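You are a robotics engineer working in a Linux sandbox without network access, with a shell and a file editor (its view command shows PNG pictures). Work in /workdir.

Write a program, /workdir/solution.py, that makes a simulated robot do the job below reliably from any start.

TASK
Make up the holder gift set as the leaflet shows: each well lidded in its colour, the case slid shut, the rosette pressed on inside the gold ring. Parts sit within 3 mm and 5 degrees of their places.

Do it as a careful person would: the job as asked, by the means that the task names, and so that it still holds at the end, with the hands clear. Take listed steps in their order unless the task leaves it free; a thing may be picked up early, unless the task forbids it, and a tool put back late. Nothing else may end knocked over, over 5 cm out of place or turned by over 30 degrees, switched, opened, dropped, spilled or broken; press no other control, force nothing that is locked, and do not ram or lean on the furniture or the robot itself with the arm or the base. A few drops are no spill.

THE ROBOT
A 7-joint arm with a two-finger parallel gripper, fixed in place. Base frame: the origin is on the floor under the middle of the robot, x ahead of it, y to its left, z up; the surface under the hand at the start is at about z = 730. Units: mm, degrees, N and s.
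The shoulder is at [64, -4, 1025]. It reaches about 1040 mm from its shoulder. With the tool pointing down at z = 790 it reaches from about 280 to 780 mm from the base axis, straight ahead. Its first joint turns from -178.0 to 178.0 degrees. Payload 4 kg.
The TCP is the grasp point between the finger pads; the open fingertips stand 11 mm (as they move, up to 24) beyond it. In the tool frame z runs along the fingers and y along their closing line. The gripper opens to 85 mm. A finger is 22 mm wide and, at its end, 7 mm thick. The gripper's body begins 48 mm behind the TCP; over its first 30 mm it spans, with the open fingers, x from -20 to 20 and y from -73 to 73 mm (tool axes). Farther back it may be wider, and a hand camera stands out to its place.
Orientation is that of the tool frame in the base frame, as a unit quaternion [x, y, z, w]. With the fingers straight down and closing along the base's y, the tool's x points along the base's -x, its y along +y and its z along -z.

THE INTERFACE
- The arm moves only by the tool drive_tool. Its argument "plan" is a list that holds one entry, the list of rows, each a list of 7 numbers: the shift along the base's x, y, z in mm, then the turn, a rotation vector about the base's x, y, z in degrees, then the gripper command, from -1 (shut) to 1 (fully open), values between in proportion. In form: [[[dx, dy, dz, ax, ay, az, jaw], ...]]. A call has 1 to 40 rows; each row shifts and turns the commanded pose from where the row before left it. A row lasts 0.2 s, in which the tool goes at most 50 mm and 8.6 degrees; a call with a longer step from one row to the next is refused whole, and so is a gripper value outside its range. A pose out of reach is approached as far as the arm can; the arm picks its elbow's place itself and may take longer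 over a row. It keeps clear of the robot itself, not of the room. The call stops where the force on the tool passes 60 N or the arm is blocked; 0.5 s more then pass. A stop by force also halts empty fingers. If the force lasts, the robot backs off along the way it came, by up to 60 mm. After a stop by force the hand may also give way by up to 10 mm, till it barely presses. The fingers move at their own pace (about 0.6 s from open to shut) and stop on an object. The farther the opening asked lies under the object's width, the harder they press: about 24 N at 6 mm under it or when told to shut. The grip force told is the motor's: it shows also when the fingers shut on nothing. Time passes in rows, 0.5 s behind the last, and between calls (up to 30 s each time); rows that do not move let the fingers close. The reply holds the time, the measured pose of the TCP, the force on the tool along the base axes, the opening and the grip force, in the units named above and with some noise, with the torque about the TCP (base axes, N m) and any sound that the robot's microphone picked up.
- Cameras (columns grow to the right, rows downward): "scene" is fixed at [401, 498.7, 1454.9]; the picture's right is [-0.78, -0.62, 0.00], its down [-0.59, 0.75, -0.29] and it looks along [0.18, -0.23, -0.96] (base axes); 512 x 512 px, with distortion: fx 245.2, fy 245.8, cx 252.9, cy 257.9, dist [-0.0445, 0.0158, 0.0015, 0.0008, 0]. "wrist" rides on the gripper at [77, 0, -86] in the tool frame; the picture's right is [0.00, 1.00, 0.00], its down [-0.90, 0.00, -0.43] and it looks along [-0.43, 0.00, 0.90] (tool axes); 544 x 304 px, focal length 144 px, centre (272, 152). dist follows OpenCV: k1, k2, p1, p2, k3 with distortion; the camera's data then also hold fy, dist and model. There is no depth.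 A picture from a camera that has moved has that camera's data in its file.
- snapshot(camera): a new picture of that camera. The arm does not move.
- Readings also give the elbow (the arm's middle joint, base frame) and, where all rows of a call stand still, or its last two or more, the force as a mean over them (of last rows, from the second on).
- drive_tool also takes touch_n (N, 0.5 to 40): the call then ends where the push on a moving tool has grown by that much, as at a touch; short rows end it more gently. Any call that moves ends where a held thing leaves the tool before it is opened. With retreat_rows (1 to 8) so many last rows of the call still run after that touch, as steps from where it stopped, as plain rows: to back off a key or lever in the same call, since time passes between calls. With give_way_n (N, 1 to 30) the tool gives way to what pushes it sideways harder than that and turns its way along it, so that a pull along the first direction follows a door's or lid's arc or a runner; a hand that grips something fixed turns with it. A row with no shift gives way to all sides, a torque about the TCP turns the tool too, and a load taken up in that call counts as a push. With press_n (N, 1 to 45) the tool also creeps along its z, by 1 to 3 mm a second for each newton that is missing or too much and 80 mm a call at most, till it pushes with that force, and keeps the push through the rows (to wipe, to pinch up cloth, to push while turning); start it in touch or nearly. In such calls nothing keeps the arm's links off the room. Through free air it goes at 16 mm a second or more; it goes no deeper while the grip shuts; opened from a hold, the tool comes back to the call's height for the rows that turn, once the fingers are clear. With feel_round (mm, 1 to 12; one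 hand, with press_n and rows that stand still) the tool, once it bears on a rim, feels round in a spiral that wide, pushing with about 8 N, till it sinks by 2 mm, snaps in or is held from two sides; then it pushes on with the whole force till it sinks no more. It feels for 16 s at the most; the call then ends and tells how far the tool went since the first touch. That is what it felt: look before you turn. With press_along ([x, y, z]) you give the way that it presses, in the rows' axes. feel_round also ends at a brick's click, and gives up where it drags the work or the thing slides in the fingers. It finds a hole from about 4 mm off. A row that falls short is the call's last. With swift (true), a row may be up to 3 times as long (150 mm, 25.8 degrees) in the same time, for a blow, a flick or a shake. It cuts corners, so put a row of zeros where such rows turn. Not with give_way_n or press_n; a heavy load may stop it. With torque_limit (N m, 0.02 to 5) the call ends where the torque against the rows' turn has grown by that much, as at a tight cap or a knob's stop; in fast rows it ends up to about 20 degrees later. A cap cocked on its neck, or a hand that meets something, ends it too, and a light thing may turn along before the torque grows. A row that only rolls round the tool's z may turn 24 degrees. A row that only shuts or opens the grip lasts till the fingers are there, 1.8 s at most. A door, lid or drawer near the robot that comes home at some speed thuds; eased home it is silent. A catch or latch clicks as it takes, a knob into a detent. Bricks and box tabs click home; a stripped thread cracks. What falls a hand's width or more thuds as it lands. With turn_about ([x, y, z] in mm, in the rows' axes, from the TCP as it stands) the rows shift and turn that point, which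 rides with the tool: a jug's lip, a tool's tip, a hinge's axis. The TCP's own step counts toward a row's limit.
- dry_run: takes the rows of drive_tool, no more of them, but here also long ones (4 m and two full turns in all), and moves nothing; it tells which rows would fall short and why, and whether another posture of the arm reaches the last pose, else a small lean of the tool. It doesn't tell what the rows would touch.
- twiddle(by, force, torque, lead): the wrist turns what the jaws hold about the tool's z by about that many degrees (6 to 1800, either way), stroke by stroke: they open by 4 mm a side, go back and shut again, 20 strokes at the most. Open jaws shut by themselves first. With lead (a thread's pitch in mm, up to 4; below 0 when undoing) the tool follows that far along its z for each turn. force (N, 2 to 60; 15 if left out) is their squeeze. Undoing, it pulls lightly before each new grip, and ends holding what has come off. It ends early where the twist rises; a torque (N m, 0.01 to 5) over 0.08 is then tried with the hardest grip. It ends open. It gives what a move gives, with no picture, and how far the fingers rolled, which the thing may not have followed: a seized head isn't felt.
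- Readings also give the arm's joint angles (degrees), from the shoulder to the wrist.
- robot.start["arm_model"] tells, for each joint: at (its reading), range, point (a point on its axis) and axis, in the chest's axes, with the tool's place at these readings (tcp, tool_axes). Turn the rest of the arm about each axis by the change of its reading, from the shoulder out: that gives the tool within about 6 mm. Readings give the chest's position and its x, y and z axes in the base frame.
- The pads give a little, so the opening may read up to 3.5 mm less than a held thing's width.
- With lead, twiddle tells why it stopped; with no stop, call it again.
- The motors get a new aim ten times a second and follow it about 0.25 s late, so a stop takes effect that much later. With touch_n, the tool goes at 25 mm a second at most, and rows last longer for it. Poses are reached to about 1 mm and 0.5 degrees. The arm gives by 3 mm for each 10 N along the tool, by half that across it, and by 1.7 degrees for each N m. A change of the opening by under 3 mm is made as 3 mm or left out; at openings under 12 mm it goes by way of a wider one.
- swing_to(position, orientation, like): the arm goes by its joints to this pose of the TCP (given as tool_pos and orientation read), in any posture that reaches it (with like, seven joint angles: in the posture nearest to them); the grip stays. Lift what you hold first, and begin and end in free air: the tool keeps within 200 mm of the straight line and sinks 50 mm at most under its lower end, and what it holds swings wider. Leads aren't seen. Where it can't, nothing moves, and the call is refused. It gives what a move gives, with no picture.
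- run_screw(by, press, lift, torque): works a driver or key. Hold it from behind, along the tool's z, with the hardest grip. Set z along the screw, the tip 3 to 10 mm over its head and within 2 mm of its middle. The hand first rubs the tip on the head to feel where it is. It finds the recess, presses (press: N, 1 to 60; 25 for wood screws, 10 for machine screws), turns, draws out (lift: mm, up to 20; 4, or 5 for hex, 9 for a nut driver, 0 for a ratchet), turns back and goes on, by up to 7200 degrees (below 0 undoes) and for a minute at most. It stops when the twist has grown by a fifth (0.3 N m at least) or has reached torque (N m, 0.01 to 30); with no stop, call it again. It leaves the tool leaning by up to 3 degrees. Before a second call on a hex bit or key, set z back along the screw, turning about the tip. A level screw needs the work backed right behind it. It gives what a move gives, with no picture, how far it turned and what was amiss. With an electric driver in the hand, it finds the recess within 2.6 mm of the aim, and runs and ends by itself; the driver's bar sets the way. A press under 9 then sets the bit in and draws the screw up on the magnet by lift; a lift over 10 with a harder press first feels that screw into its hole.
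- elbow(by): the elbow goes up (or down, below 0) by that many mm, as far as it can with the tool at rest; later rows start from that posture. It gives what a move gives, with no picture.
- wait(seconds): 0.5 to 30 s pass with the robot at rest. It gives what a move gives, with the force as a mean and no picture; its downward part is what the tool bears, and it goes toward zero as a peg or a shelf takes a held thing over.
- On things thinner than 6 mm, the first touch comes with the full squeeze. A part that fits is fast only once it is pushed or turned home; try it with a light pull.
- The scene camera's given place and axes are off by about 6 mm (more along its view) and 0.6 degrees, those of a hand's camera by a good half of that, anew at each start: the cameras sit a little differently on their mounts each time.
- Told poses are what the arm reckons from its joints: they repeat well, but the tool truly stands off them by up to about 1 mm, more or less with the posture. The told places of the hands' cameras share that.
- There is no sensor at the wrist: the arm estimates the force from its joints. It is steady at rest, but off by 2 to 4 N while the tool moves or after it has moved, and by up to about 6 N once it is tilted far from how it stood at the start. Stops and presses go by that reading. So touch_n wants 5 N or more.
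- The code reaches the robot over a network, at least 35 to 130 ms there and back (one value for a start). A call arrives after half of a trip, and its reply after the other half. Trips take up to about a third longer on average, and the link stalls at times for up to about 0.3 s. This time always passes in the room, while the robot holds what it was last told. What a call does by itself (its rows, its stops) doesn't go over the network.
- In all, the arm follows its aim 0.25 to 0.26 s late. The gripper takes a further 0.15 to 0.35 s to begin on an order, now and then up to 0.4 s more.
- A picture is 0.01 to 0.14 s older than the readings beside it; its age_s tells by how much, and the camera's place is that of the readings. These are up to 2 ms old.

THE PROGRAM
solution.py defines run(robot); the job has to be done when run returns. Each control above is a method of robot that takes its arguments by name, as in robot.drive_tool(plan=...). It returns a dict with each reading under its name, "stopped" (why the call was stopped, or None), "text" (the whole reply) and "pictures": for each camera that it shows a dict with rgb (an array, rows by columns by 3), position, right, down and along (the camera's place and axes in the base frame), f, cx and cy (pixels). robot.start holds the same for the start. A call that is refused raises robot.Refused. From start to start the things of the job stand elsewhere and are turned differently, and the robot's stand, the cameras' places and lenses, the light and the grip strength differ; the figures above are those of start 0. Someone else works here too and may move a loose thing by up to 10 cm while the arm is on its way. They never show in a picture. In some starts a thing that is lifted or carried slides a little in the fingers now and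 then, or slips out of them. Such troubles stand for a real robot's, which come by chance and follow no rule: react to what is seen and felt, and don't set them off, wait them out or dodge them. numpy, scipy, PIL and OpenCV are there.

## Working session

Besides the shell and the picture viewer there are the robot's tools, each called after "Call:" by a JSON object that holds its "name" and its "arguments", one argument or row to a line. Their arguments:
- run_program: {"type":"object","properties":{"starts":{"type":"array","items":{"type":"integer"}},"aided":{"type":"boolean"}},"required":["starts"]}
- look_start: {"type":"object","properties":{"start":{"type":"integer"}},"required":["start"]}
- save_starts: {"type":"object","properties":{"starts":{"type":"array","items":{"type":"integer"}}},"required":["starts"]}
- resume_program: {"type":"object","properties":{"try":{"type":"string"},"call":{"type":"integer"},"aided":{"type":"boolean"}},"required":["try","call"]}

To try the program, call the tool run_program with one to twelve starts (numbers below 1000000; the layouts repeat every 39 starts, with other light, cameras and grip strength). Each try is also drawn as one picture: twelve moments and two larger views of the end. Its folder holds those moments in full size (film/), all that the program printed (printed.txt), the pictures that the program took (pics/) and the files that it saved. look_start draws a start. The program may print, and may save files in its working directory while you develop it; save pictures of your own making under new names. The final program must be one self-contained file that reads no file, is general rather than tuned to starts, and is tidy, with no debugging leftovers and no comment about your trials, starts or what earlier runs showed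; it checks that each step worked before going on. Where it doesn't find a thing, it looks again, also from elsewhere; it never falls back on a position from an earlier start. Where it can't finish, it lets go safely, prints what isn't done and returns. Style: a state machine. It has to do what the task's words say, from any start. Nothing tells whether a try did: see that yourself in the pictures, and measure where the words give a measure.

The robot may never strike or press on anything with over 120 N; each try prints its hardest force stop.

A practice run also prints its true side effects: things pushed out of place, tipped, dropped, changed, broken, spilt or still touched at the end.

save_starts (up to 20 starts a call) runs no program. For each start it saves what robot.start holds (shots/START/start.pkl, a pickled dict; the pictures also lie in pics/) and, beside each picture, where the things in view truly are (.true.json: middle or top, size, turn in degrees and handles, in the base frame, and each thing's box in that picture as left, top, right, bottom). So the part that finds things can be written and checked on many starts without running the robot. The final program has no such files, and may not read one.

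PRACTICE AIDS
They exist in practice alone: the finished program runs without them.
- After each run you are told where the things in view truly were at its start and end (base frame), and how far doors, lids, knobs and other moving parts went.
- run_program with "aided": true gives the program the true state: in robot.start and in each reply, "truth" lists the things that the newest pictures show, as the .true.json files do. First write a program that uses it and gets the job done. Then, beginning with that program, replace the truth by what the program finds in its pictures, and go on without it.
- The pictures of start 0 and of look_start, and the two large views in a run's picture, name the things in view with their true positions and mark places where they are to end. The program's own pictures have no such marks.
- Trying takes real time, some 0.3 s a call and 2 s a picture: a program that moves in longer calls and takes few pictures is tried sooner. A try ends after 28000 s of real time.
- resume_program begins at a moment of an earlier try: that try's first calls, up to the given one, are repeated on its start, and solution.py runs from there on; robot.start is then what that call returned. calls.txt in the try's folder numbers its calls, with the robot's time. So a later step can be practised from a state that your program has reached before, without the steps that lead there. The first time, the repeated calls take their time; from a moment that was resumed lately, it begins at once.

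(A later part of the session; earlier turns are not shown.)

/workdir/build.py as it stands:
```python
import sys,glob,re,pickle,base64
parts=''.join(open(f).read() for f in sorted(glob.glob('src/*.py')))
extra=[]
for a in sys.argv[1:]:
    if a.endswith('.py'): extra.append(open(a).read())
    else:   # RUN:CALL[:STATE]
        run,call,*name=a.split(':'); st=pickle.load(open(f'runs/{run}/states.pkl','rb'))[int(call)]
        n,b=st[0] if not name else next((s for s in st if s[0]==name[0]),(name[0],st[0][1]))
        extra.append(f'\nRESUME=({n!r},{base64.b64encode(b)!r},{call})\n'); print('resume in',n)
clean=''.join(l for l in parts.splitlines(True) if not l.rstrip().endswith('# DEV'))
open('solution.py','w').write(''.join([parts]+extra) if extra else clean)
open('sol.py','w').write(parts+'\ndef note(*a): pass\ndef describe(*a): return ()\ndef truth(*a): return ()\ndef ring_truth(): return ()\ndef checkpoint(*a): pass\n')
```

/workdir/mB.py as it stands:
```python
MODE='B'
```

```bash
cd /workdir; grep -h "DROP\|giveup" runs/057*/notes.txt | cut -c1-100; python3 build.py dev.py exp16.py mB.py
```

```text
[73] DROP block 0 17.19 ERR [ 20.5 -16.7 -20.7] yaw -87.0 tilt 72
[63] DROP block 0 24.67 ERR [  2.2 -12.4 -20.7] yaw -83.0 tilt 53
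[83] DROP block 0 22.07 ERR [-22.1 -41.2   1.3] yaw 71.0 tilt 90
[37] DROP block 1 16.96 ERR [  0.1  -0.7 -52.7] yaw -68.0 tilt 0
[57] DROP block 0 15.23 ERR [-31.9 -54.1   1.3] yaw 84.0 tilt 90
[77] DROP block 0 -10.27 ERR [-69.8  32.4  14.3] yaw 40.0 tilt 90
[73] DROP block 1 18.69 ERR [-29.8  23.4  14.3] yaw -45.0 tilt 0
[73] DROP block 2 2.63 ERR [ -0.8   1.  -47.7] yaw -65.0 tilt 7
```

Call:
{"name": "run_program", "arguments": {
  "starts": [24,25,27,28],
  "aided": true
}}

```text
start 24: the program ran to its end; ended at 355 s after 203 calls; force stops 0; side effects: none; picture: runs/058_start24/film.png
truly, at the start (base frame, mm): waxed holder block middle [388.0, 553.0, 746.0], turned -155.0 degrees; waxed holder block middle [298.0, 447.0, 746.0], turned 58.0 degrees; waxed holder block middle [351.0, 384.0, 746.0], turned 33.0 degrees; knobbed lid middle [377.0, 302.0, 743.0], turned 179.0 degrees; knobbed lid middle [459.0, 249.0, 743.0], turned -30.0 degrees; knobbed lid middle [501.0, 187.0, 743.0], turned -48.0 degrees; knobbed lid middle [466.0, 398.0, 743.0], turned 24.0 degrees; knobbed lid middle [516.0, 339.0, 743.0], turned -11.0 degrees; knobbed lid middle [670.0, 331.0, 743.0], turned -155.0 degrees; sliding fretwork lid middle [711.0, 151.0, 749.0], turned -118.0 degrees; stick-on rosette middle [373.0, 705.0, 740.0], turned -169.0 degrees; wooden collar middle [136.0, 660.0, 754.0], turned -49.0 degrees; narrow ribbon reel middle [95.0, 701.0, 763.0], turned 130.0 degrees; narrow ribbon reel middle [54.0, 742.0, 763.0], turned 130.0 degrees
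truly, at the end (base frame, mm): waxed holder block middle [610.0, 413.0, 752.0], turned -135.0 degrees; waxed holder block middle [513.0, 511.0, 752.0], turned 45.0 degrees; waxed holder block middle [561.0, 462.0, 752.0], turned 45.0 degrees; knobbed lid middle [475.0, 490.0, 790.0], turned 114.0 degrees; knobbed lid middle [502.0, 394.0, 743.0], turned 20.0 degrees; knobbed lid middle [535.0, 532.0, 767.0], turned 14.0 degrees; knobbed lid middle [542.0, 454.0, 767.0], turned -142.0 degrees; knobbed lid middle [502.0, 538.0, 775.0], turned 58.0 degrees; knobbed lid middle [483.0, 515.0, 790.0], turned -39.0 degrees; sliding fretwork lid middle [711.0, 151.0, 749.0], turned -118.0 degrees; stick-on rosette middle [373.0, 705.0, 740.0], turned -169.0 degrees; presentation case middle [561.0, 462.0, 766.0], turned -45.0 degrees; leaflet middle [681.0, 659.0, 863.0], turned -45.0 degrees; wooden collar middle [136.0, 660.0, 754.0], turned -49.0 degrees; narrow ribbon reel middle [95.0, 701.0, 763.0], turned 130.0 degrees

start 25: the program ran to its end; ended at 378 s after 221 calls; force stops 0; side effects: none; picture: runs/058_start25/film.png
truly, at the start (base frame, mm): waxed holder block middle [296.0, 473.0, 746.0], turned -151.0 degrees; waxed holder block middle [347.0, 384.0, 746.0], turned 30.0 degrees; waxed holder block middle [374.0, 300.0, 746.0], turned 49.0 degrees; knobbed lid middle [406.0, 181.0, 743.0], turned -149.0 degrees; knobbed lid middle [538.0, 21.0, 743.0], turned -150.0 degrees; knobbed lid middle [631.0, -75.0, 743.0], turned 128.0 degrees; knobbed lid middle [461.0, 270.0, 743.0], turned -60.0 degrees; knobbed lid middle [504.0, 200.0, 743.0], turned -23.0 degrees; knobbed lid middle [473.0, 90.0, 743.0], turned 178.0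 degrees; sliding fretwork lid middle [750.0, 18.0, 747.0], turned 109.0 degrees; stick-on rosette middle [281.0, 240.0, 740.0], turned 37.0 degrees; presentation case middle [561.0, 320.0, 766.0], turned -45.0 degrees
truly, at the end (base frame, mm): waxed holder block middle [611.0, 271.0, 752.0], turned -135.0 degrees; waxed holder block middle [561.0, 319.0, 752.0], turned 45.0 degrees; waxed holder block middle [512.0, 370.0, 752.0], turned 45.0 degrees; knobbed lid middle [501.0, 390.0, 789.0], turned 81.0 degrees; knobbed lid middle [583.0, 298.0, 768.0], turned 24.0 degrees; knobbed lid middle [560.0, 269.0, 787.0], turned 82.0 degrees; knobbed lid middle [510.0, 318.0, 787.0], turned -41.0 degrees; knobbed lid middle [648.0, 245.0, 805.0], turned -147.0 degrees; knobbed lid middle [463.0, 296.0, 742.0], turned -15.0 degrees; sliding fretwork lid middle [750.0, 18.0, 747.0], turned 109.0 degrees; stick-on rosette middle [281.0, 240.0, 740.0], turned 37.0 degrees; presentation case middle [561.0, 320.0, 766.0], turned -45.0 degrees; leaflet middle [685.0, 560.0, 863.0], turned -35.0 degrees; wooden collar middle [136.0, 519.0, 754.0], turned -49.0 degrees

start 27: the program ran to its end; ended at 353 s after 202 calls; force stops 0; side effects: set lid on the floor; picture: runs/058_start27/film.png
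truly, at the start (base frame, mm): waxed holder block middle [260.0, 552.0, 746.0], turned -12.0 degrees; waxed holder block middle [328.0, 368.0, 746.0], turned -152.0 degrees; waxed holder block middle [193.0, 486.0, 746.0], turned 139.0 degrees; knobbed lid middle [508.0, 120.0, 743.0], turned 103.0 degrees; knobbed lid middle [499.0, 228.0, 743.0], turned 19.0 degrees; knobbed lid middle [486.0, 550.0, 743.0], turned -119.0 degrees; knobbed lid middle [446.0, 180.0, 743.0], turned -42.0 degrees; knobbed lid middle [443.0, 274.0, 743.0], turned 169.0 degrees; knobbed lid middle [647.0, 192.0, 743.0], turned -13.0 degrees; sliding fretwork lid middle [743.0, 44.0, 750.0], turned 132.0 degrees; stick-on rosette middle [475.0, 679.0, 740.0], turned 81.0 degrees
truly, at the end (base frame, mm): waxed holder block middle [559.0, 391.0, 752.0], turned 45.0 degrees; waxed holder block middle [610.0, 342.0, 752.0], turned -135.0 degrees; waxed holder block middle [512.0, 440.0, 752.0], turned 45.0 degrees; knobbed lid middle [462.0, 500.0, 743.0], turned 159.0 degrees; knobbed lid middle [483.0, 346.0, 742.0], turned 148.0 degrees; knobbed lid middle [518.0, 484.0, 777.0], turned -88.0 degrees; knobbed lid middle [255.0, 67.0, 13.0], turned -74.0 degrees; knobbed lid middle [451.0, 536.0, 742.0], turned -11.0 degrees; knobbed lid middle [527.0, 456.0, 775.0], turned 12.0 degrees; sliding fretwork lid middle [743.0, 44.0, 750.0], turned 132.0 degrees; stick-on rosette middle [475.0, 679.0, 740.0], turned 81.0 degrees; presentation case middle [561.0, 391.0, 766.0], turned -45.0 degrees; leaflet middle [729.0, 547.0, 863.0], turned -50.0 degrees; wooden collar middle [136.0, 590.0, 754.0], turned -49.0 degrees; narrow ribbon reel middle [95.0, 631.0, 763.0], turned 130.0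 degrees

start 28: the program ran to its end; ended at 376 s after 215 calls; force stops 0; side effects: none; picture: runs/058_start28/film.png
truly, at the start (base frame, mm): waxed holder block middle [325.0, 329.0, 746.0], turned 142.0 degrees; waxed holder block middle [392.0, 440.0, 746.0], turned -4.0 degrees; waxed holder block middle [178.0, 354.0, 746.0], turned -4.0 degrees; knobbed lid middle [443.0, 169.0, 743.0], turned -31.0 degrees; knobbed lid middle [687.0, 39.0, 743.0], turned 179.0 degrees; knobbed lid middle [706.0, 148.0, 743.0], turned -48.0 degrees; knobbed lid middle [514.0, 32.0, 743.0], turned -144.0 degrees; knobbed lid middle [488.0, 116.0, 743.0], turned -64.0 degrees; knobbed lid middle [325.0, 218.0, 743.0], turned 84.0 degrees; sliding fretwork lid middle [648.0, -73.0, 752.0], turned -45.0 degrees; stick-on rosette middle [314.0, 549.0, 740.0], turned -126.0 degrees; wooden collar middle [136.0, 448.0, 754.0], turned -49.0 degrees; narrow ribbon reel middle [95.0, 489.0, 763.0], turned 130.0 degrees; narrow ribbon reel middle [54.0, 530.0, 763.0], turned 130.0 degrees; presentation case middle [561.0, 250.0, 766.0], turned -45.0 degrees
truly, at the end (base frame, mm): waxed holder block middle [610.0, 200.0, 752.0], turned -135.0 degrees; waxed holder block middle [512.0, 298.0, 752.0], turned 45.0 degrees; waxed holder block middle [561.0, 250.0, 752.0], turned 45.0 degrees; knobbed lid middle [464.0, 235.0, 751.0], turned 135.0 degrees; knobbed lid middle [575.0, 266.0, 775.0], turned -151.0 degrees; knobbed lid middle [690.0, 6.0, 743.0], turned 154.0 degrees; knobbed lid middle [530.0, 167.0, 751.0], turned 130.0 degrees; knobbed lid middle [500.0, 278.0, 767.0], turned -33.0 degrees; knobbed lid middle [527.0, 314.0, 775.0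], turned 68.0 degrees; sliding fretwork lid middle [647.0, -74.0, 752.0], turned -45.0 degrees; stick-on rosette middle [314.0, 549.0, 740.0], turned -126.0 degrees; presentation case middle [561.0, 250.0, 766.0], turned -45.0 degrees; leaflet middle [810.0, 318.0, 863.0], turned -58.0 degrees; wooden collar middle [136.0, 448.0, 754.0], turned -49.0 degrees
```

```bash
cd /workdir; grep -h "DROP\|giveup" runs/058*/notes.txt | cut -c1-100
```

```text
[103] DROP red lid 0 6.88 ERR [ -0.6  -0.6 -53.2] yaw -0.0 tilt 0
[123] DROP yellow lid 0 6.13 ERR [ 21.9 -37.2  -4.2] yaw -0.0 tilt 169
[143] DROP green lid 1 11.60 ERR [ -6.8   4.1 -12.2] yaw 0.0 tilt 80
[163] DROP yellow lid 0 -12.47 ERR [-0.8 17.1 19.8] yaw -0.0 tilt 136
[183] DROP green lid 1 8.06 ERR [-12.1  33.6 -12.2] yaw 0.0 tilt 75
[203] DROP red lid 1 10.92 ERR [-13.8 -13.5 -27.2] yaw -0.0 tilt 50
[101] DROP red lid 1 23.70 ERR [ -1.5   0.1 -26.2] yaw -0.0 tilt 36
[121] DROP yellow lid 0 3.62 ERR [ 16.3 -56.1  -5.2] yaw -0.0 tilt 180
[141] DROP green lid 2 1.92 ERR [  1.1  -1.1 -42.2] yaw -0.0 tilt 0
[161] DROP yellow lid 0 15.23 ERR [  8.4  -7.8 -24.2] yaw -0.0 tilt 59
[181] DROP green lid 0 -5.06 ERR [-31.2 -27.3 -24.2] yaw -0.0 tilt 59
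[201] DROP green lid 0 12.95 ERR [ -1.  -10.  -24.2] yaw -0.0 tilt 61
[221] DROP red lid 0 -8.82 ERR [ 2.9 17.8 20.8] yaw -0.0 tilt 135
[114] DROP yellow lid 0 -9.81 ERR [ 1.5 17.1 20.8] yaw 0.0 tilt 135
[142] DROP green lid 1 -8.68 ERR [46.9 -4.5 19.8] yaw -0.0 tilt 136
[162] DROP yellow lid 0 -5.47 ERR [112.7  21.3  20.8] yaw 0.0 tilt 135
[182] DROP green lid 1 18.98 ERR [ -1.2   3.2 -14.2] yaw -0.0 tilt 74
[202] DROP red lid 1 -7.53 ERR [ 22.7 -28.6  19.8] yaw 0.0 tilt 180
[135] DROP green lid 0 18.06 ERR [-36.8 -18.3  -4.2] yaw -0.0 tilt 170
[155] DROP yellow lid 1 -11.42 ERR [-60.8  16.6 -12.2] yaw -0.0 tilt 0
[175] DROP yellow lid 0 -5.22 ERR [-0.1 16.  11.8] yaw 0.0 tilt 82
[195] DROP green lid 2 -10.78 ERR [128.2   0.4 -12.2] yaw -0.0 tilt 0
[215] DROP red lid 0 -10.10 ERR [-1.5  9.5 11.8] yaw 0.0 tilt 90
```

```bash
cd /workdir && ls && wc -l src/*
```

```text
build.py
c13.py
cols.py
dev.py
dv.py
ed.py
exp1.py
exp10.py
exp11.py
exp12.py
exp13.py
exp14.py
exp15.py
exp16.py
exp2.py
exp3.py
exp4.py
exp5.py
exp6.py
exp7.py
exp8.py
exp9.py
fit1.pkl
fit1.py
fit2.pkl
fit2.py
geo.py
lay.py
leaf.py
lib0.py
mA.py
mB.py
mont.py
pics
rp.py
runs
shots
sm.py
sol.py
solution.py
src
src_v1
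src_v2
src_v3
start0
t1.py
t10.py
t11.py
t12.py
t13.py
t14.py
t15.py
t16.py
t17.py
t18.py
t2.py
t3.py
t4.py
t5.py
t6.py
t7.py
t8.py
t9.py
tr.py
view
vw.py
   34 src/a_head.py
   96 src/b_geom.py
  106 src/c_arm.py
  201 src/d_shapes.py
  192 src/e_sight.py
  210 src/f_find.py
  267 src/g_plan.py
  696 src/h_job.py
 1802 total
```

```bash
cd /workdir && cat src/a_head.py src/b_geom.py src/c_arm.py src/d_shapes.py
```

```text
"""Make up the holder gift set: blocks into the case, a lid on each well, cover slid shut, rosette on.

The program is a state machine (see Job).  Everything is located with the hand camera, by fitting
edge models of the parts to its pictures.  Units: mm, degrees, N.
"""
import functools
import itertools

import cv2
import numpy as np
from scipy.spatial.transform import Rotation

X, Y, Z = np.eye(3)

# Robot
SHOULDER = np.array([60.0, 0.0, 1025.0])
WRIST_TO_TCP = 309.5
FOLD, REACH = 255.0, 716.0    # how near to the shoulder and how far from it the wrist centre may be
INNER_RADIUS = 330.0          # paths keep this far from the first joint's axis
MAX_ROLL = 150.0              # of the hand from the arm's heading, to stay within the last joint's range
FULL_OPENING = 85.0
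TABLE = 730.0

# The set.  The case's x points to its open end; the cover's x points to its lip, from the middle of the gold ring.
CASE_SIZE = (122.0, 65.1, 73.0)           # half length, half width, height
SILL, FELT, FLOOR = 61.6, 12.0, 6.3       # heights of the open end's wall, the insert and the pockets' floor
POCKETS = (-70.1, 0.0, 70.1)
BLOCK_SIZE = (46.0, 22.5, 32.6)
WELL = 21.5                               # from the block's middle
PLUG, DISC, KNOB = 6.5, 9.5, 25.6         # heights on a knobbed lid
COVER_ENDS, PLATE = (-112.5, 121.7), 4.0
LIP = (110.1, 53.7, 15.1)                 # inner face, half length, height
ROSETTE_SIZE = (19.75, 21.0)              # middle to a side of its eight-sided foot, height


# ---------------------------------------------------------------- geometry

def wrap(angle, period=360.0):
    return (angle + period / 2) % period - period / 2


def turn(vector):
    return Rotation.from_rotvec(np.asarray(vector, float), degrees=True).as_matrix()


def turn_of(matrix):
    return Rotation.from_matrix(matrix).as_rotvec(degrees=True)


def heading(vector):
    return float(np.degrees(np.arctan2(vector[1], vector[0])))


def bearing(point):
    """Direction of a point as seen from the shoulder."""
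    return heading(point - SHOULDER)


def gap(a, b):
    """Level distance between two points."""
    return float(np.linalg.norm((a - b)[:2]))


class Pose:
    """A rigid placement: position p and axes R."""

    def __init__(self, p=(0, 0, 0), R=np.eye(3)):
        self.p = np.array(p, float)
        self.R = np.array(R, float)

    def __matmul__(self, other):
        return Pose(self(other.p), self.R @ other.R)

    def __call__(self, points):
        return np.asarray(points, float) @ self.R.T + self.p

    def inverse(self):
        return Pose(-self.p @ self.R, self.R.T)

    def shifted(self, shift):
        return Pose(self.p + shift, self.R)

    def nudged(self, step):
        """Shifted by step[:3] and turned by step[3:], both in the pose's own axes."""
        return self @ Pose(step[:3], turn(step[3:6]))

    @property
    def yaw(self):
        return heading(self.R[:, 0])

    @property
    def tilt(self):
        return float(np.degrees(np.arccos(np.clip(self.R[2, 2], -1, 1))))

    def levelled(self, z=None):
        return flat(self.p[0], self.p[1], self.p[2] if z is None else z, self.yaw)


def flat(x, y, z, yaw=0.0):
    return Pose((x, y, z), turn(Z * yaw))


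def table_at(point):
    return flat(point[0], point[1], TABLE)


CAMERA = Pose((77.0, 0.0, -87.7), turn(Y * -25.5) @ turn(Z * 90))     # in the tool frame


def hand_axes(yaw, pitch=0.0, lean=0.0):
    """Fingers down, camera on the side `yaw`; pitch tips the fingers that way, lean tips them along the jaws."""
    return turn(Z * yaw) @ turn(Y * -pitch) @ turn(X * (180 + lean))


def stretch(hand):
    """Distance of the wrist centre from the shoulder."""
    return float(np.linalg.norm(hand(Z * -WRIST_TO_TCP) - SHOULDER))


def roll_of(hand):
    return wrap(hand.yaw - bearing(hand.p))


def within_reach(hand):
    """The pose, moved level toward the shoulder or away from it as far as the arm demands."""
    arm = hand(Z * -WRIST_TO_TCP) - SHOULDER
    level = np.hypot(arm[0], arm[1])
    limits = np.sqrt(np.maximum(np.square([FOLD - 4, REACH + 4]) - arm[2] ** 2, 0))
    return hand.shifted((np.clip(level, *limits) / level - 1) * arm * (1, 1, 0))


# ---------------------------------------------------------------- arm

class Arm:
    """Moves the hand.  `pose` is where it last read; `aim` is the commanded pose, from which rows count."""

    def __init__(self, robot):
        self.robot = robot
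        self.jaw = 1.0
        self.note(robot.start)

    def note(self, reply):
        self.aim = self.pose = Pose(reply["tool_pos"], Rotation.from_quat(reply["orientation"]).as_matrix())
        self.opening, self.squeeze = reply["gripper_width"], reply["grasp_force"]
        self.force = np.array(reply["wrist_force"])
        return not reply["stopped"]

    def drive(self, rows, **options):
        """Rows of shift and turn.  False if the arm was stopped."""
        aim = self.aim
        for row in rows:
            aim = Pose(aim.p + row[:3], turn(row[3:]) @ aim.R)
        done = self.note(self.robot.drive_tool(plan=[[[*map(float, row), self.jaw] for row in rows]], **options))
        miss = aim.inverse() @ self.pose
        if done and "press_n" not in options and np.linalg.norm(miss.p) < 2.5:
            self.aim = aim.nudged(0.3 * np.r_[miss.p, turn_of(miss.R)])
        return done

    def follow(self, poses, **options):
        """One row to each pose.  False if the arm was stopped or fell short."""
        for first in range(0, len(poses), 40):
            batch = poses[first:first + 40]
            rows = [[*(b.p - a.p), *turn_of(b.R @ a.R.T)] for a, b in zip([self.aim] + batch, batch)]
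            if not self.drive(rows, **options):
                return False
            miss = self.pose.inverse() @ batch[-1]
            if np.linalg.norm(miss.p) > 9 or np.linalg.norm(turn_of(miss.R)) > 4:
                return False
        return True

    @staticmethod
    def path(start, goal, step, spin, about):
        """Poses from start to goal, along which the point `about` of the tool frame goes straight.

        The hand rolls the way that its last joint allows, and a level load stays level.
        """
        yaws = [bearing(pose.p) + roll_of(pose) for pose in (start, goal)]
        first, last = (turn(Z * -pose.yaw) @ pose.R for pose in (start, goal))
        tipping = turn_of(last @ first.T)
        inner = min(INNER_RADIUS, gap(start.p, SHOULDER), gap(goal.p, SHOULDER)) if gap(start.p, goal.p) > 250 else 0

        def at(share):
            axes = turn(Z * np.interp(share, (0, 1), yaws)) @ turn(share * tipping) @ first
            p = start(about) + share * (goal(about) - start(about)) - axes @ about
            p[:2] = SHOULDER[:2] + (p - SHOULDER)[:2] * max(1, inner / gap(p, SHOULDER))
            return within_reach(Pose(p, axes))

        shares = np.linspace(0, 1, 21)
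        poses = [at(share) for share in shares]
        effort = np.cumsum([0] + [max(np.linalg.norm(b.p - a.p) / step, np.linalg.norm(turn_of(b.R @ a.R.T)) / spin, 1e-6)
                                  for a, b in zip(poses, poses[1:])])
        count = int(np.ceil(effort[-1]))
        levels = np.cumsum([0.35] + [1] * count + [0.35] if count > 2 else [1] * count)
        return [at(share) for share in np.interp(levels / levels[-1] * effort[-1], effort, shares)]

    def move(self, *goals, step=36.0, spin=7.0, about=np.zeros(3), **options):
        poses, start = [], self.aim
        for goal in goals:
            poses += self.path(start, goal, step, spin, about)
            start = goal
        return self.follow(poses, **options)

    def shift(self, vector, step=20.0, **options):
        """A straight move without any turn."""
        count = int(np.clip(np.ceil(np.linalg.norm(vector) / step), 1, 40))
        return self.drive([[*np.divide(vector, count), 0, 0, 0]] * count, **options)

    def set_jaws(self, opening):
        """The opening that the next rows ask for."""
        self.jaw = float(np.clip(2 * opening / FULL_OPENING - 1, -1, 1))

    def grip(self, opening):
        self.set_jaws(opening)
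        return self.drive(np.zeros((4, 6)))

    def mean_squeeze(self):
        readings = [self.squeeze] + [self.robot.wait(seconds=0.5)["grasp_force"] for _ in range(3)]
        return float(np.mean(readings))

    def press(self, force, rows, **options):
        """Push straight down with a steady force."""
        return self.drive(np.zeros((rows, 6)), press_n=force, press_along=[0, 0, -1], **options)

    def stir(self, radius, force):
        """Push down lightly while going round a small circle."""
        spots = [np.zeros(3)] + [turn(Z * angle) @ (X * radius) for angle in range(0, 361, 45)] + [np.zeros(3)] * 2
        return self.drive([[*step, 0, 0, 0] for step in np.diff(spots, axis=0)], press_n=force, press_along=[0, 0, -1])

    def unwind(self, goal):
        """Go to a pose with the elbow up and the last joint in the middle of its range."""
        posture = [bearing(goal.p), 25.0, 0.0, 85.0, 0.0, 70.0, 0.0]
        try:
            self.note(self.robot.swing_to(position=goal.p.tolist(), like=posture,
                                          orientation=Rotation.from_matrix(goal.R).as_quat().tolist()))
        except self.robot.Refused:
            self.move(goal)


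# ---------------------------------------------------------------- shapes

class Box:
    """A block of material, for tests of clearance and of what hides what."""

    def __init__(self, pose, half):
        self.pose, self.half = pose, np.array(half, float)

    @classmethod
    def between(cls, low, high):
        return cls(Pose(np.add(low, high) / 2), np.abs(np.subtract(high, low)) / 2)

    @classmethod
    def link(cls, start, end, thickness, width):
        """A link of the gripper between two points (y, z) of the tool frame."""
        span = np.subtract(end, start)
        pose = Pose((0, *np.add(start, end) / 2), turn(X * heading(span)))
        return cls(pose, (width / 2, np.linalg.norm(span) / 2, thickness / 2))

    def placed(self, pose):
        return type(self)(pose @ self.pose, self.half)

    def lattice(self, spacing=np.inf):
        """Points on the faces; by default the corners."""
        axes = [np.linspace(-1, 1, 2 + int(2 * half / spacing)) for half in self.half]
        points = np.array(list(itertools.product(*axes)))
        return self.pose(points[np.abs(points).max(1) == 1] * self.half)

    def distance(self, points):
        excess = np.abs(self.pose.inverse()(points)) - self.half
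        return np.linalg.norm(np.maximum(excess, 0), axis=1) + np.minimum(excess.max(1), 0)

    def hides(self, points, eye):
        local = self.pose.inverse()
        points = local(points)
        rays = local(eye) - points + 1e-9
        low, high = (0.5 - self.half - points) / rays, (self.half - 0.5 - points) / rays
        return np.maximum(np.minimum(low, high).max(1), 0) < np.minimum(np.maximum(low, high).min(1), 1)


class Drum(Box):
    """The upright cylinder inside a box."""

    def distance(self, points):
        points = self.pose.inverse()(points)
        excess = np.c_[np.hypot(points[:, 0], points[:, 1]) - self.half[0], np.abs(points[:, 2]) - self.half[2]]
        return np.linalg.norm(np.maximum(excess, 0), axis=1) + np.minimum(excess.max(1), 0)


def fingertip(opening):
    """How far the fingertips stand beyond the TCP."""
    return np.sqrt(57.0 ** 2 - (opening / 2 - 6) ** 2) - 32.7


def fingers(opening):
    tip, inner, links = fingertip(opening), opening / 2, []
    for side in (-1, 1):
        joint = (side * (inner + 24), tip - 52)
        links += [Box.link((side * (inner + 3.75), tip), (side * (inner + 3.75), tip - 38), 7.5, 22),
                  Box.link((side * (inner + 5), tip - 38), joint, 10, 27),
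                  Box.link((side * (inner + 7.7), tip - 41), (side * 12.7, -77), 12, 39),
                  Box.link(joint, (side * 60, -78), 14, 27)]
    return links


HAND_BODY = [Box.between((-20, -30, -78), (20, 30, -48)), Box.between((-38, -45, -230), (38, 45, -78)),
             Box.between((50, -21, -115), (100, 21, -75))]

# Colour weights that rise on going into a surface.
WARM, RED, GREEN, OCHRE = (1, 0, -1), (1, -1, 0), (-1, 1, 0), (0, 1, -1)
YELLOW, BRIGHT, WHITE, NOT_RED = (0.5, 0.5, -1), (0.4, 0.4, 0.2), (0, 0.3, 0.7), (-0.3, 1, -0.3)


class Outline:
    """Points along a thing's edges.  Across an edge, toward `inward`, the colour measure `tint` rises.

    An edge with `side` 1 or -1 counts only while the camera is, or is not, on its inward side.
    """

    FIELDS = ("point", "along", "inward", "tint", "side")

    def __init__(self, point, along, inward, tint, side=0):
        self.point = np.array(point, float)
        self.along, self.inward, self.tint = (np.broadcast_to(v, self.point.shape) for v in (along, inward, tint))
        self.side = np.broadcast_to(side, len(self.point))

    @classmethod
    def line(cls, start, end, inward, tint, spacing=7.0, side=0):
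        span = np.subtract(end, start)
        length = np.linalg.norm(span)
        steps = np.linspace(3, length - 3, 2 + int((length - 6) / spacing))
        return cls(start + np.outer(steps, span / length), span / length, inward, tint, side)

    @classmethod
    def ring(cls, centre, radius, sense, tint, count, side=0):
        """sense 1: the measure is higher inside."""
        outward = np.array([turn(Z * 360 * k / count)[:, 0] for k in range(count)])
        return cls(centre + radius * outward, np.cross(Z, outward), -sense * outward, tint, side)

    @classmethod
    def join(cls, pieces):
        return cls(*(np.concatenate([getattr(piece, field) for piece in pieces]) for field in cls.FIELDS))

    def placed(self, pose):
        return Outline(pose(self.point), self.along @ pose.R.T, self.inward @ pose.R.T, self.tint, self.side)


class Kind:
    """A sort of thing: its edges, its material, and the plain top face by which it is searched for."""

    def __init__(self, name, face, details, solids, period, rest=0.0, in_hand=None):
        self.name, self.solids, self.period = name, solids, period
        self.face = Outline.join(face)
        self.outline = Outline.join(face + details)
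        self.in_hand = in_hand or self.outline         # the edges that show well under the hand
        self.rest = rest                  # height of its origin over what it stands on


def case_kind():
    (a, b, top), face, details, solids = CASE_SIZE, [], [], []
    x, y = a - 9.0, b - 9.7
    for s in (-1, 1):
        face += [Outline.line((-a, s * b, top), (a, s * b, top), -s * Y, WARM),
                 Outline.line((-x, s * y, top), (a, s * y, top), s * Y, OCHRE)]
        details.append(Outline.line((a, s * b, top), (a, s * y, top), -X, WARM))
        solids.append(Box.between((-a, s * y, 0), (a, s * b, top)))
        for centre, (z, side) in itertools.product(POCKETS, ((FELT + 0.5, -1), (FLOOR + 1, 1))):
            details += [Outline.line((centre + s * 23.6, -47.3, z), (centre + s * 23.6, 47.3, z), -s * X, NOT_RED, 9, side),
                        Outline.line((centre - 23.6, s * 47.3, z), (centre + 23.6, s * 47.3, z), -s * Y, NOT_RED, 9, side)]
    for s, z, edges in ((-1, top, face), (1, SILL, details)):
        edges += [Outline.line((s * a, -y, z), (s * a, y, z), -s * X, WARM, 5),
                  Outline.line((s * x, -y, z), (s * x, y, z), s * X, OCHRE, 5)]
        solids.append(Box.between((s * x, -y, 0), (s * a, y, z)))
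    return Kind("case", face, details, solids, 360)


def block_kind():
    (a, b, top), face = BLOCK_SIZE, []
    for s in (-1, 1):
        face += [Outline.line((-a, s * b, top), (a, s * b, top), -s * Y, BRIGHT),
                 Outline.line((s * a, -b, top), (s * a, b, top), -s * X, BRIGHT),
                 Outline.ring((s * WELL, 0, top), 19.5, -1, BRIGHT, 24)]
    return Kind("block", face, [], [Box.between((-a, -b, 0), (a, b, top))], 180)


def lid_kind(name, tint):
    face = [Outline.ring((0, 0, DISC), 20.8, 1, tint, 60, side=1), Outline.ring((0, 0, PLUG), 20.8, 1, tint, 60, side=-1)]
    solids = [Drum.between((-7, -7, DISC), (7, 7, KNOB)), Drum.between((-21, -21, 0), (21, 21, DISC))]
    return Kind(name, face, [Outline.ring((0, 0, KNOB), 5.3, 1, BRIGHT, 24)], solids, 0,
                in_hand=Outline.ring((0, 0, DISC), 20.8, 1, tint, 150))


PETALS = [flat(x, y, 0, yaw) for x in (-88, -66, -44, 44, 66, 88) for y in (-33, -11, 11, 33) for yaw in (45, 135, 225, 315)]


def cover_kind():
    (front, back), b, (lip, lip_b, lip_top) = COVER_ENDS, 59.7, LIP
    face = [Outline.line((front, 5 - b, 0), (front, b - 5, 0), X, WARM, 5),
            Outline.line((lip, -lip_b, lip_top), (lip, lip_b, lip_top), X, RED),
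            Outline.line((back, -lip_b, lip_top), (back, lip_b, lip_top), -X, RED)]
    details = []
    for s in (-1, 1):
        face.append(Outline.line((front + 6, s * b, 0), (back, s * b, 0), -s * Y, WARM))
        details.append(Outline.line((lip, s * lip_b, lip_top), (back, s * lip_b, lip_top), -s * Y, RED, 3))
    petal = Outline([(6.5, -2, 0), (6.5, 2, 0)], X, [-Y, Y], WARM)
    details += [petal.placed(pose) for pose in PETALS]
    solids = [Box.between((lip, -lip_b, 0), (back, lip_b, lip_top)), Box.between((front, -b, -PLATE), (back, b, 0))]
    return Kind("cover", face, details, solids, 360, rest=12.0)


def rosette_kind():
    face = [Outline.ring((0, 0, 7), 20, 1, WARM, 32)]
    return Kind("rosette", face, [], [Drum.between((-22, -22, 0), (22, 22, ROSETTE_SIZE[1]))], 45)


def leaflet_kind():
    """A sheet on a stand; its origin is the middle of its foot, and it leans back along y."""
    face = [Outline.line((-210, 0, 0), (210, 0, 0), Y, WHITE)]
    details = [Outline.line((s * 210, 0, 0), SHEET((s * 210, 297, 0)), -s * X, WHITE) for s in (-1, 1)]
    return Kind("leaflet", face, details, [Box.between((-212, 0, -30), (212, 297, 0)).placed(SHEET)], 360)


SHEET = Pose(R=turn(X * 63))
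CASE, BLOCK, COVER, ROSETTE, LEAFLET = case_kind(), block_kind(), cover_kind(), rosette_kind(), leaflet_kind()
EDGE = Kind("table edge", [Outline.line((-130, 0, 0), (130, 0, 0), Y, BRIGHT, 4)], [], [], 360)
CASE_BULK = Box.between((-CASE_SIZE[0], -CASE_SIZE[1], 0), CASE_SIZE)
LIDS = {"red": lid_kind("red lid", RED), "yellow": lid_kind("yellow lid", YELLOW), "green": lid_kind("green lid", GREEN)}


class Thing:
    def __init__(self, kind, pose, score=1.0):
        self.kind, self.pose, self.score = kind, pose, score

    @property
    def solids(self):
        return [solid.placed(self.pose) for solid in self.kind.solids]

    def turned(self, yaw):
        return Thing(self.kind, self.pose @ flat(0, 0, 0, yaw), self.score)
```

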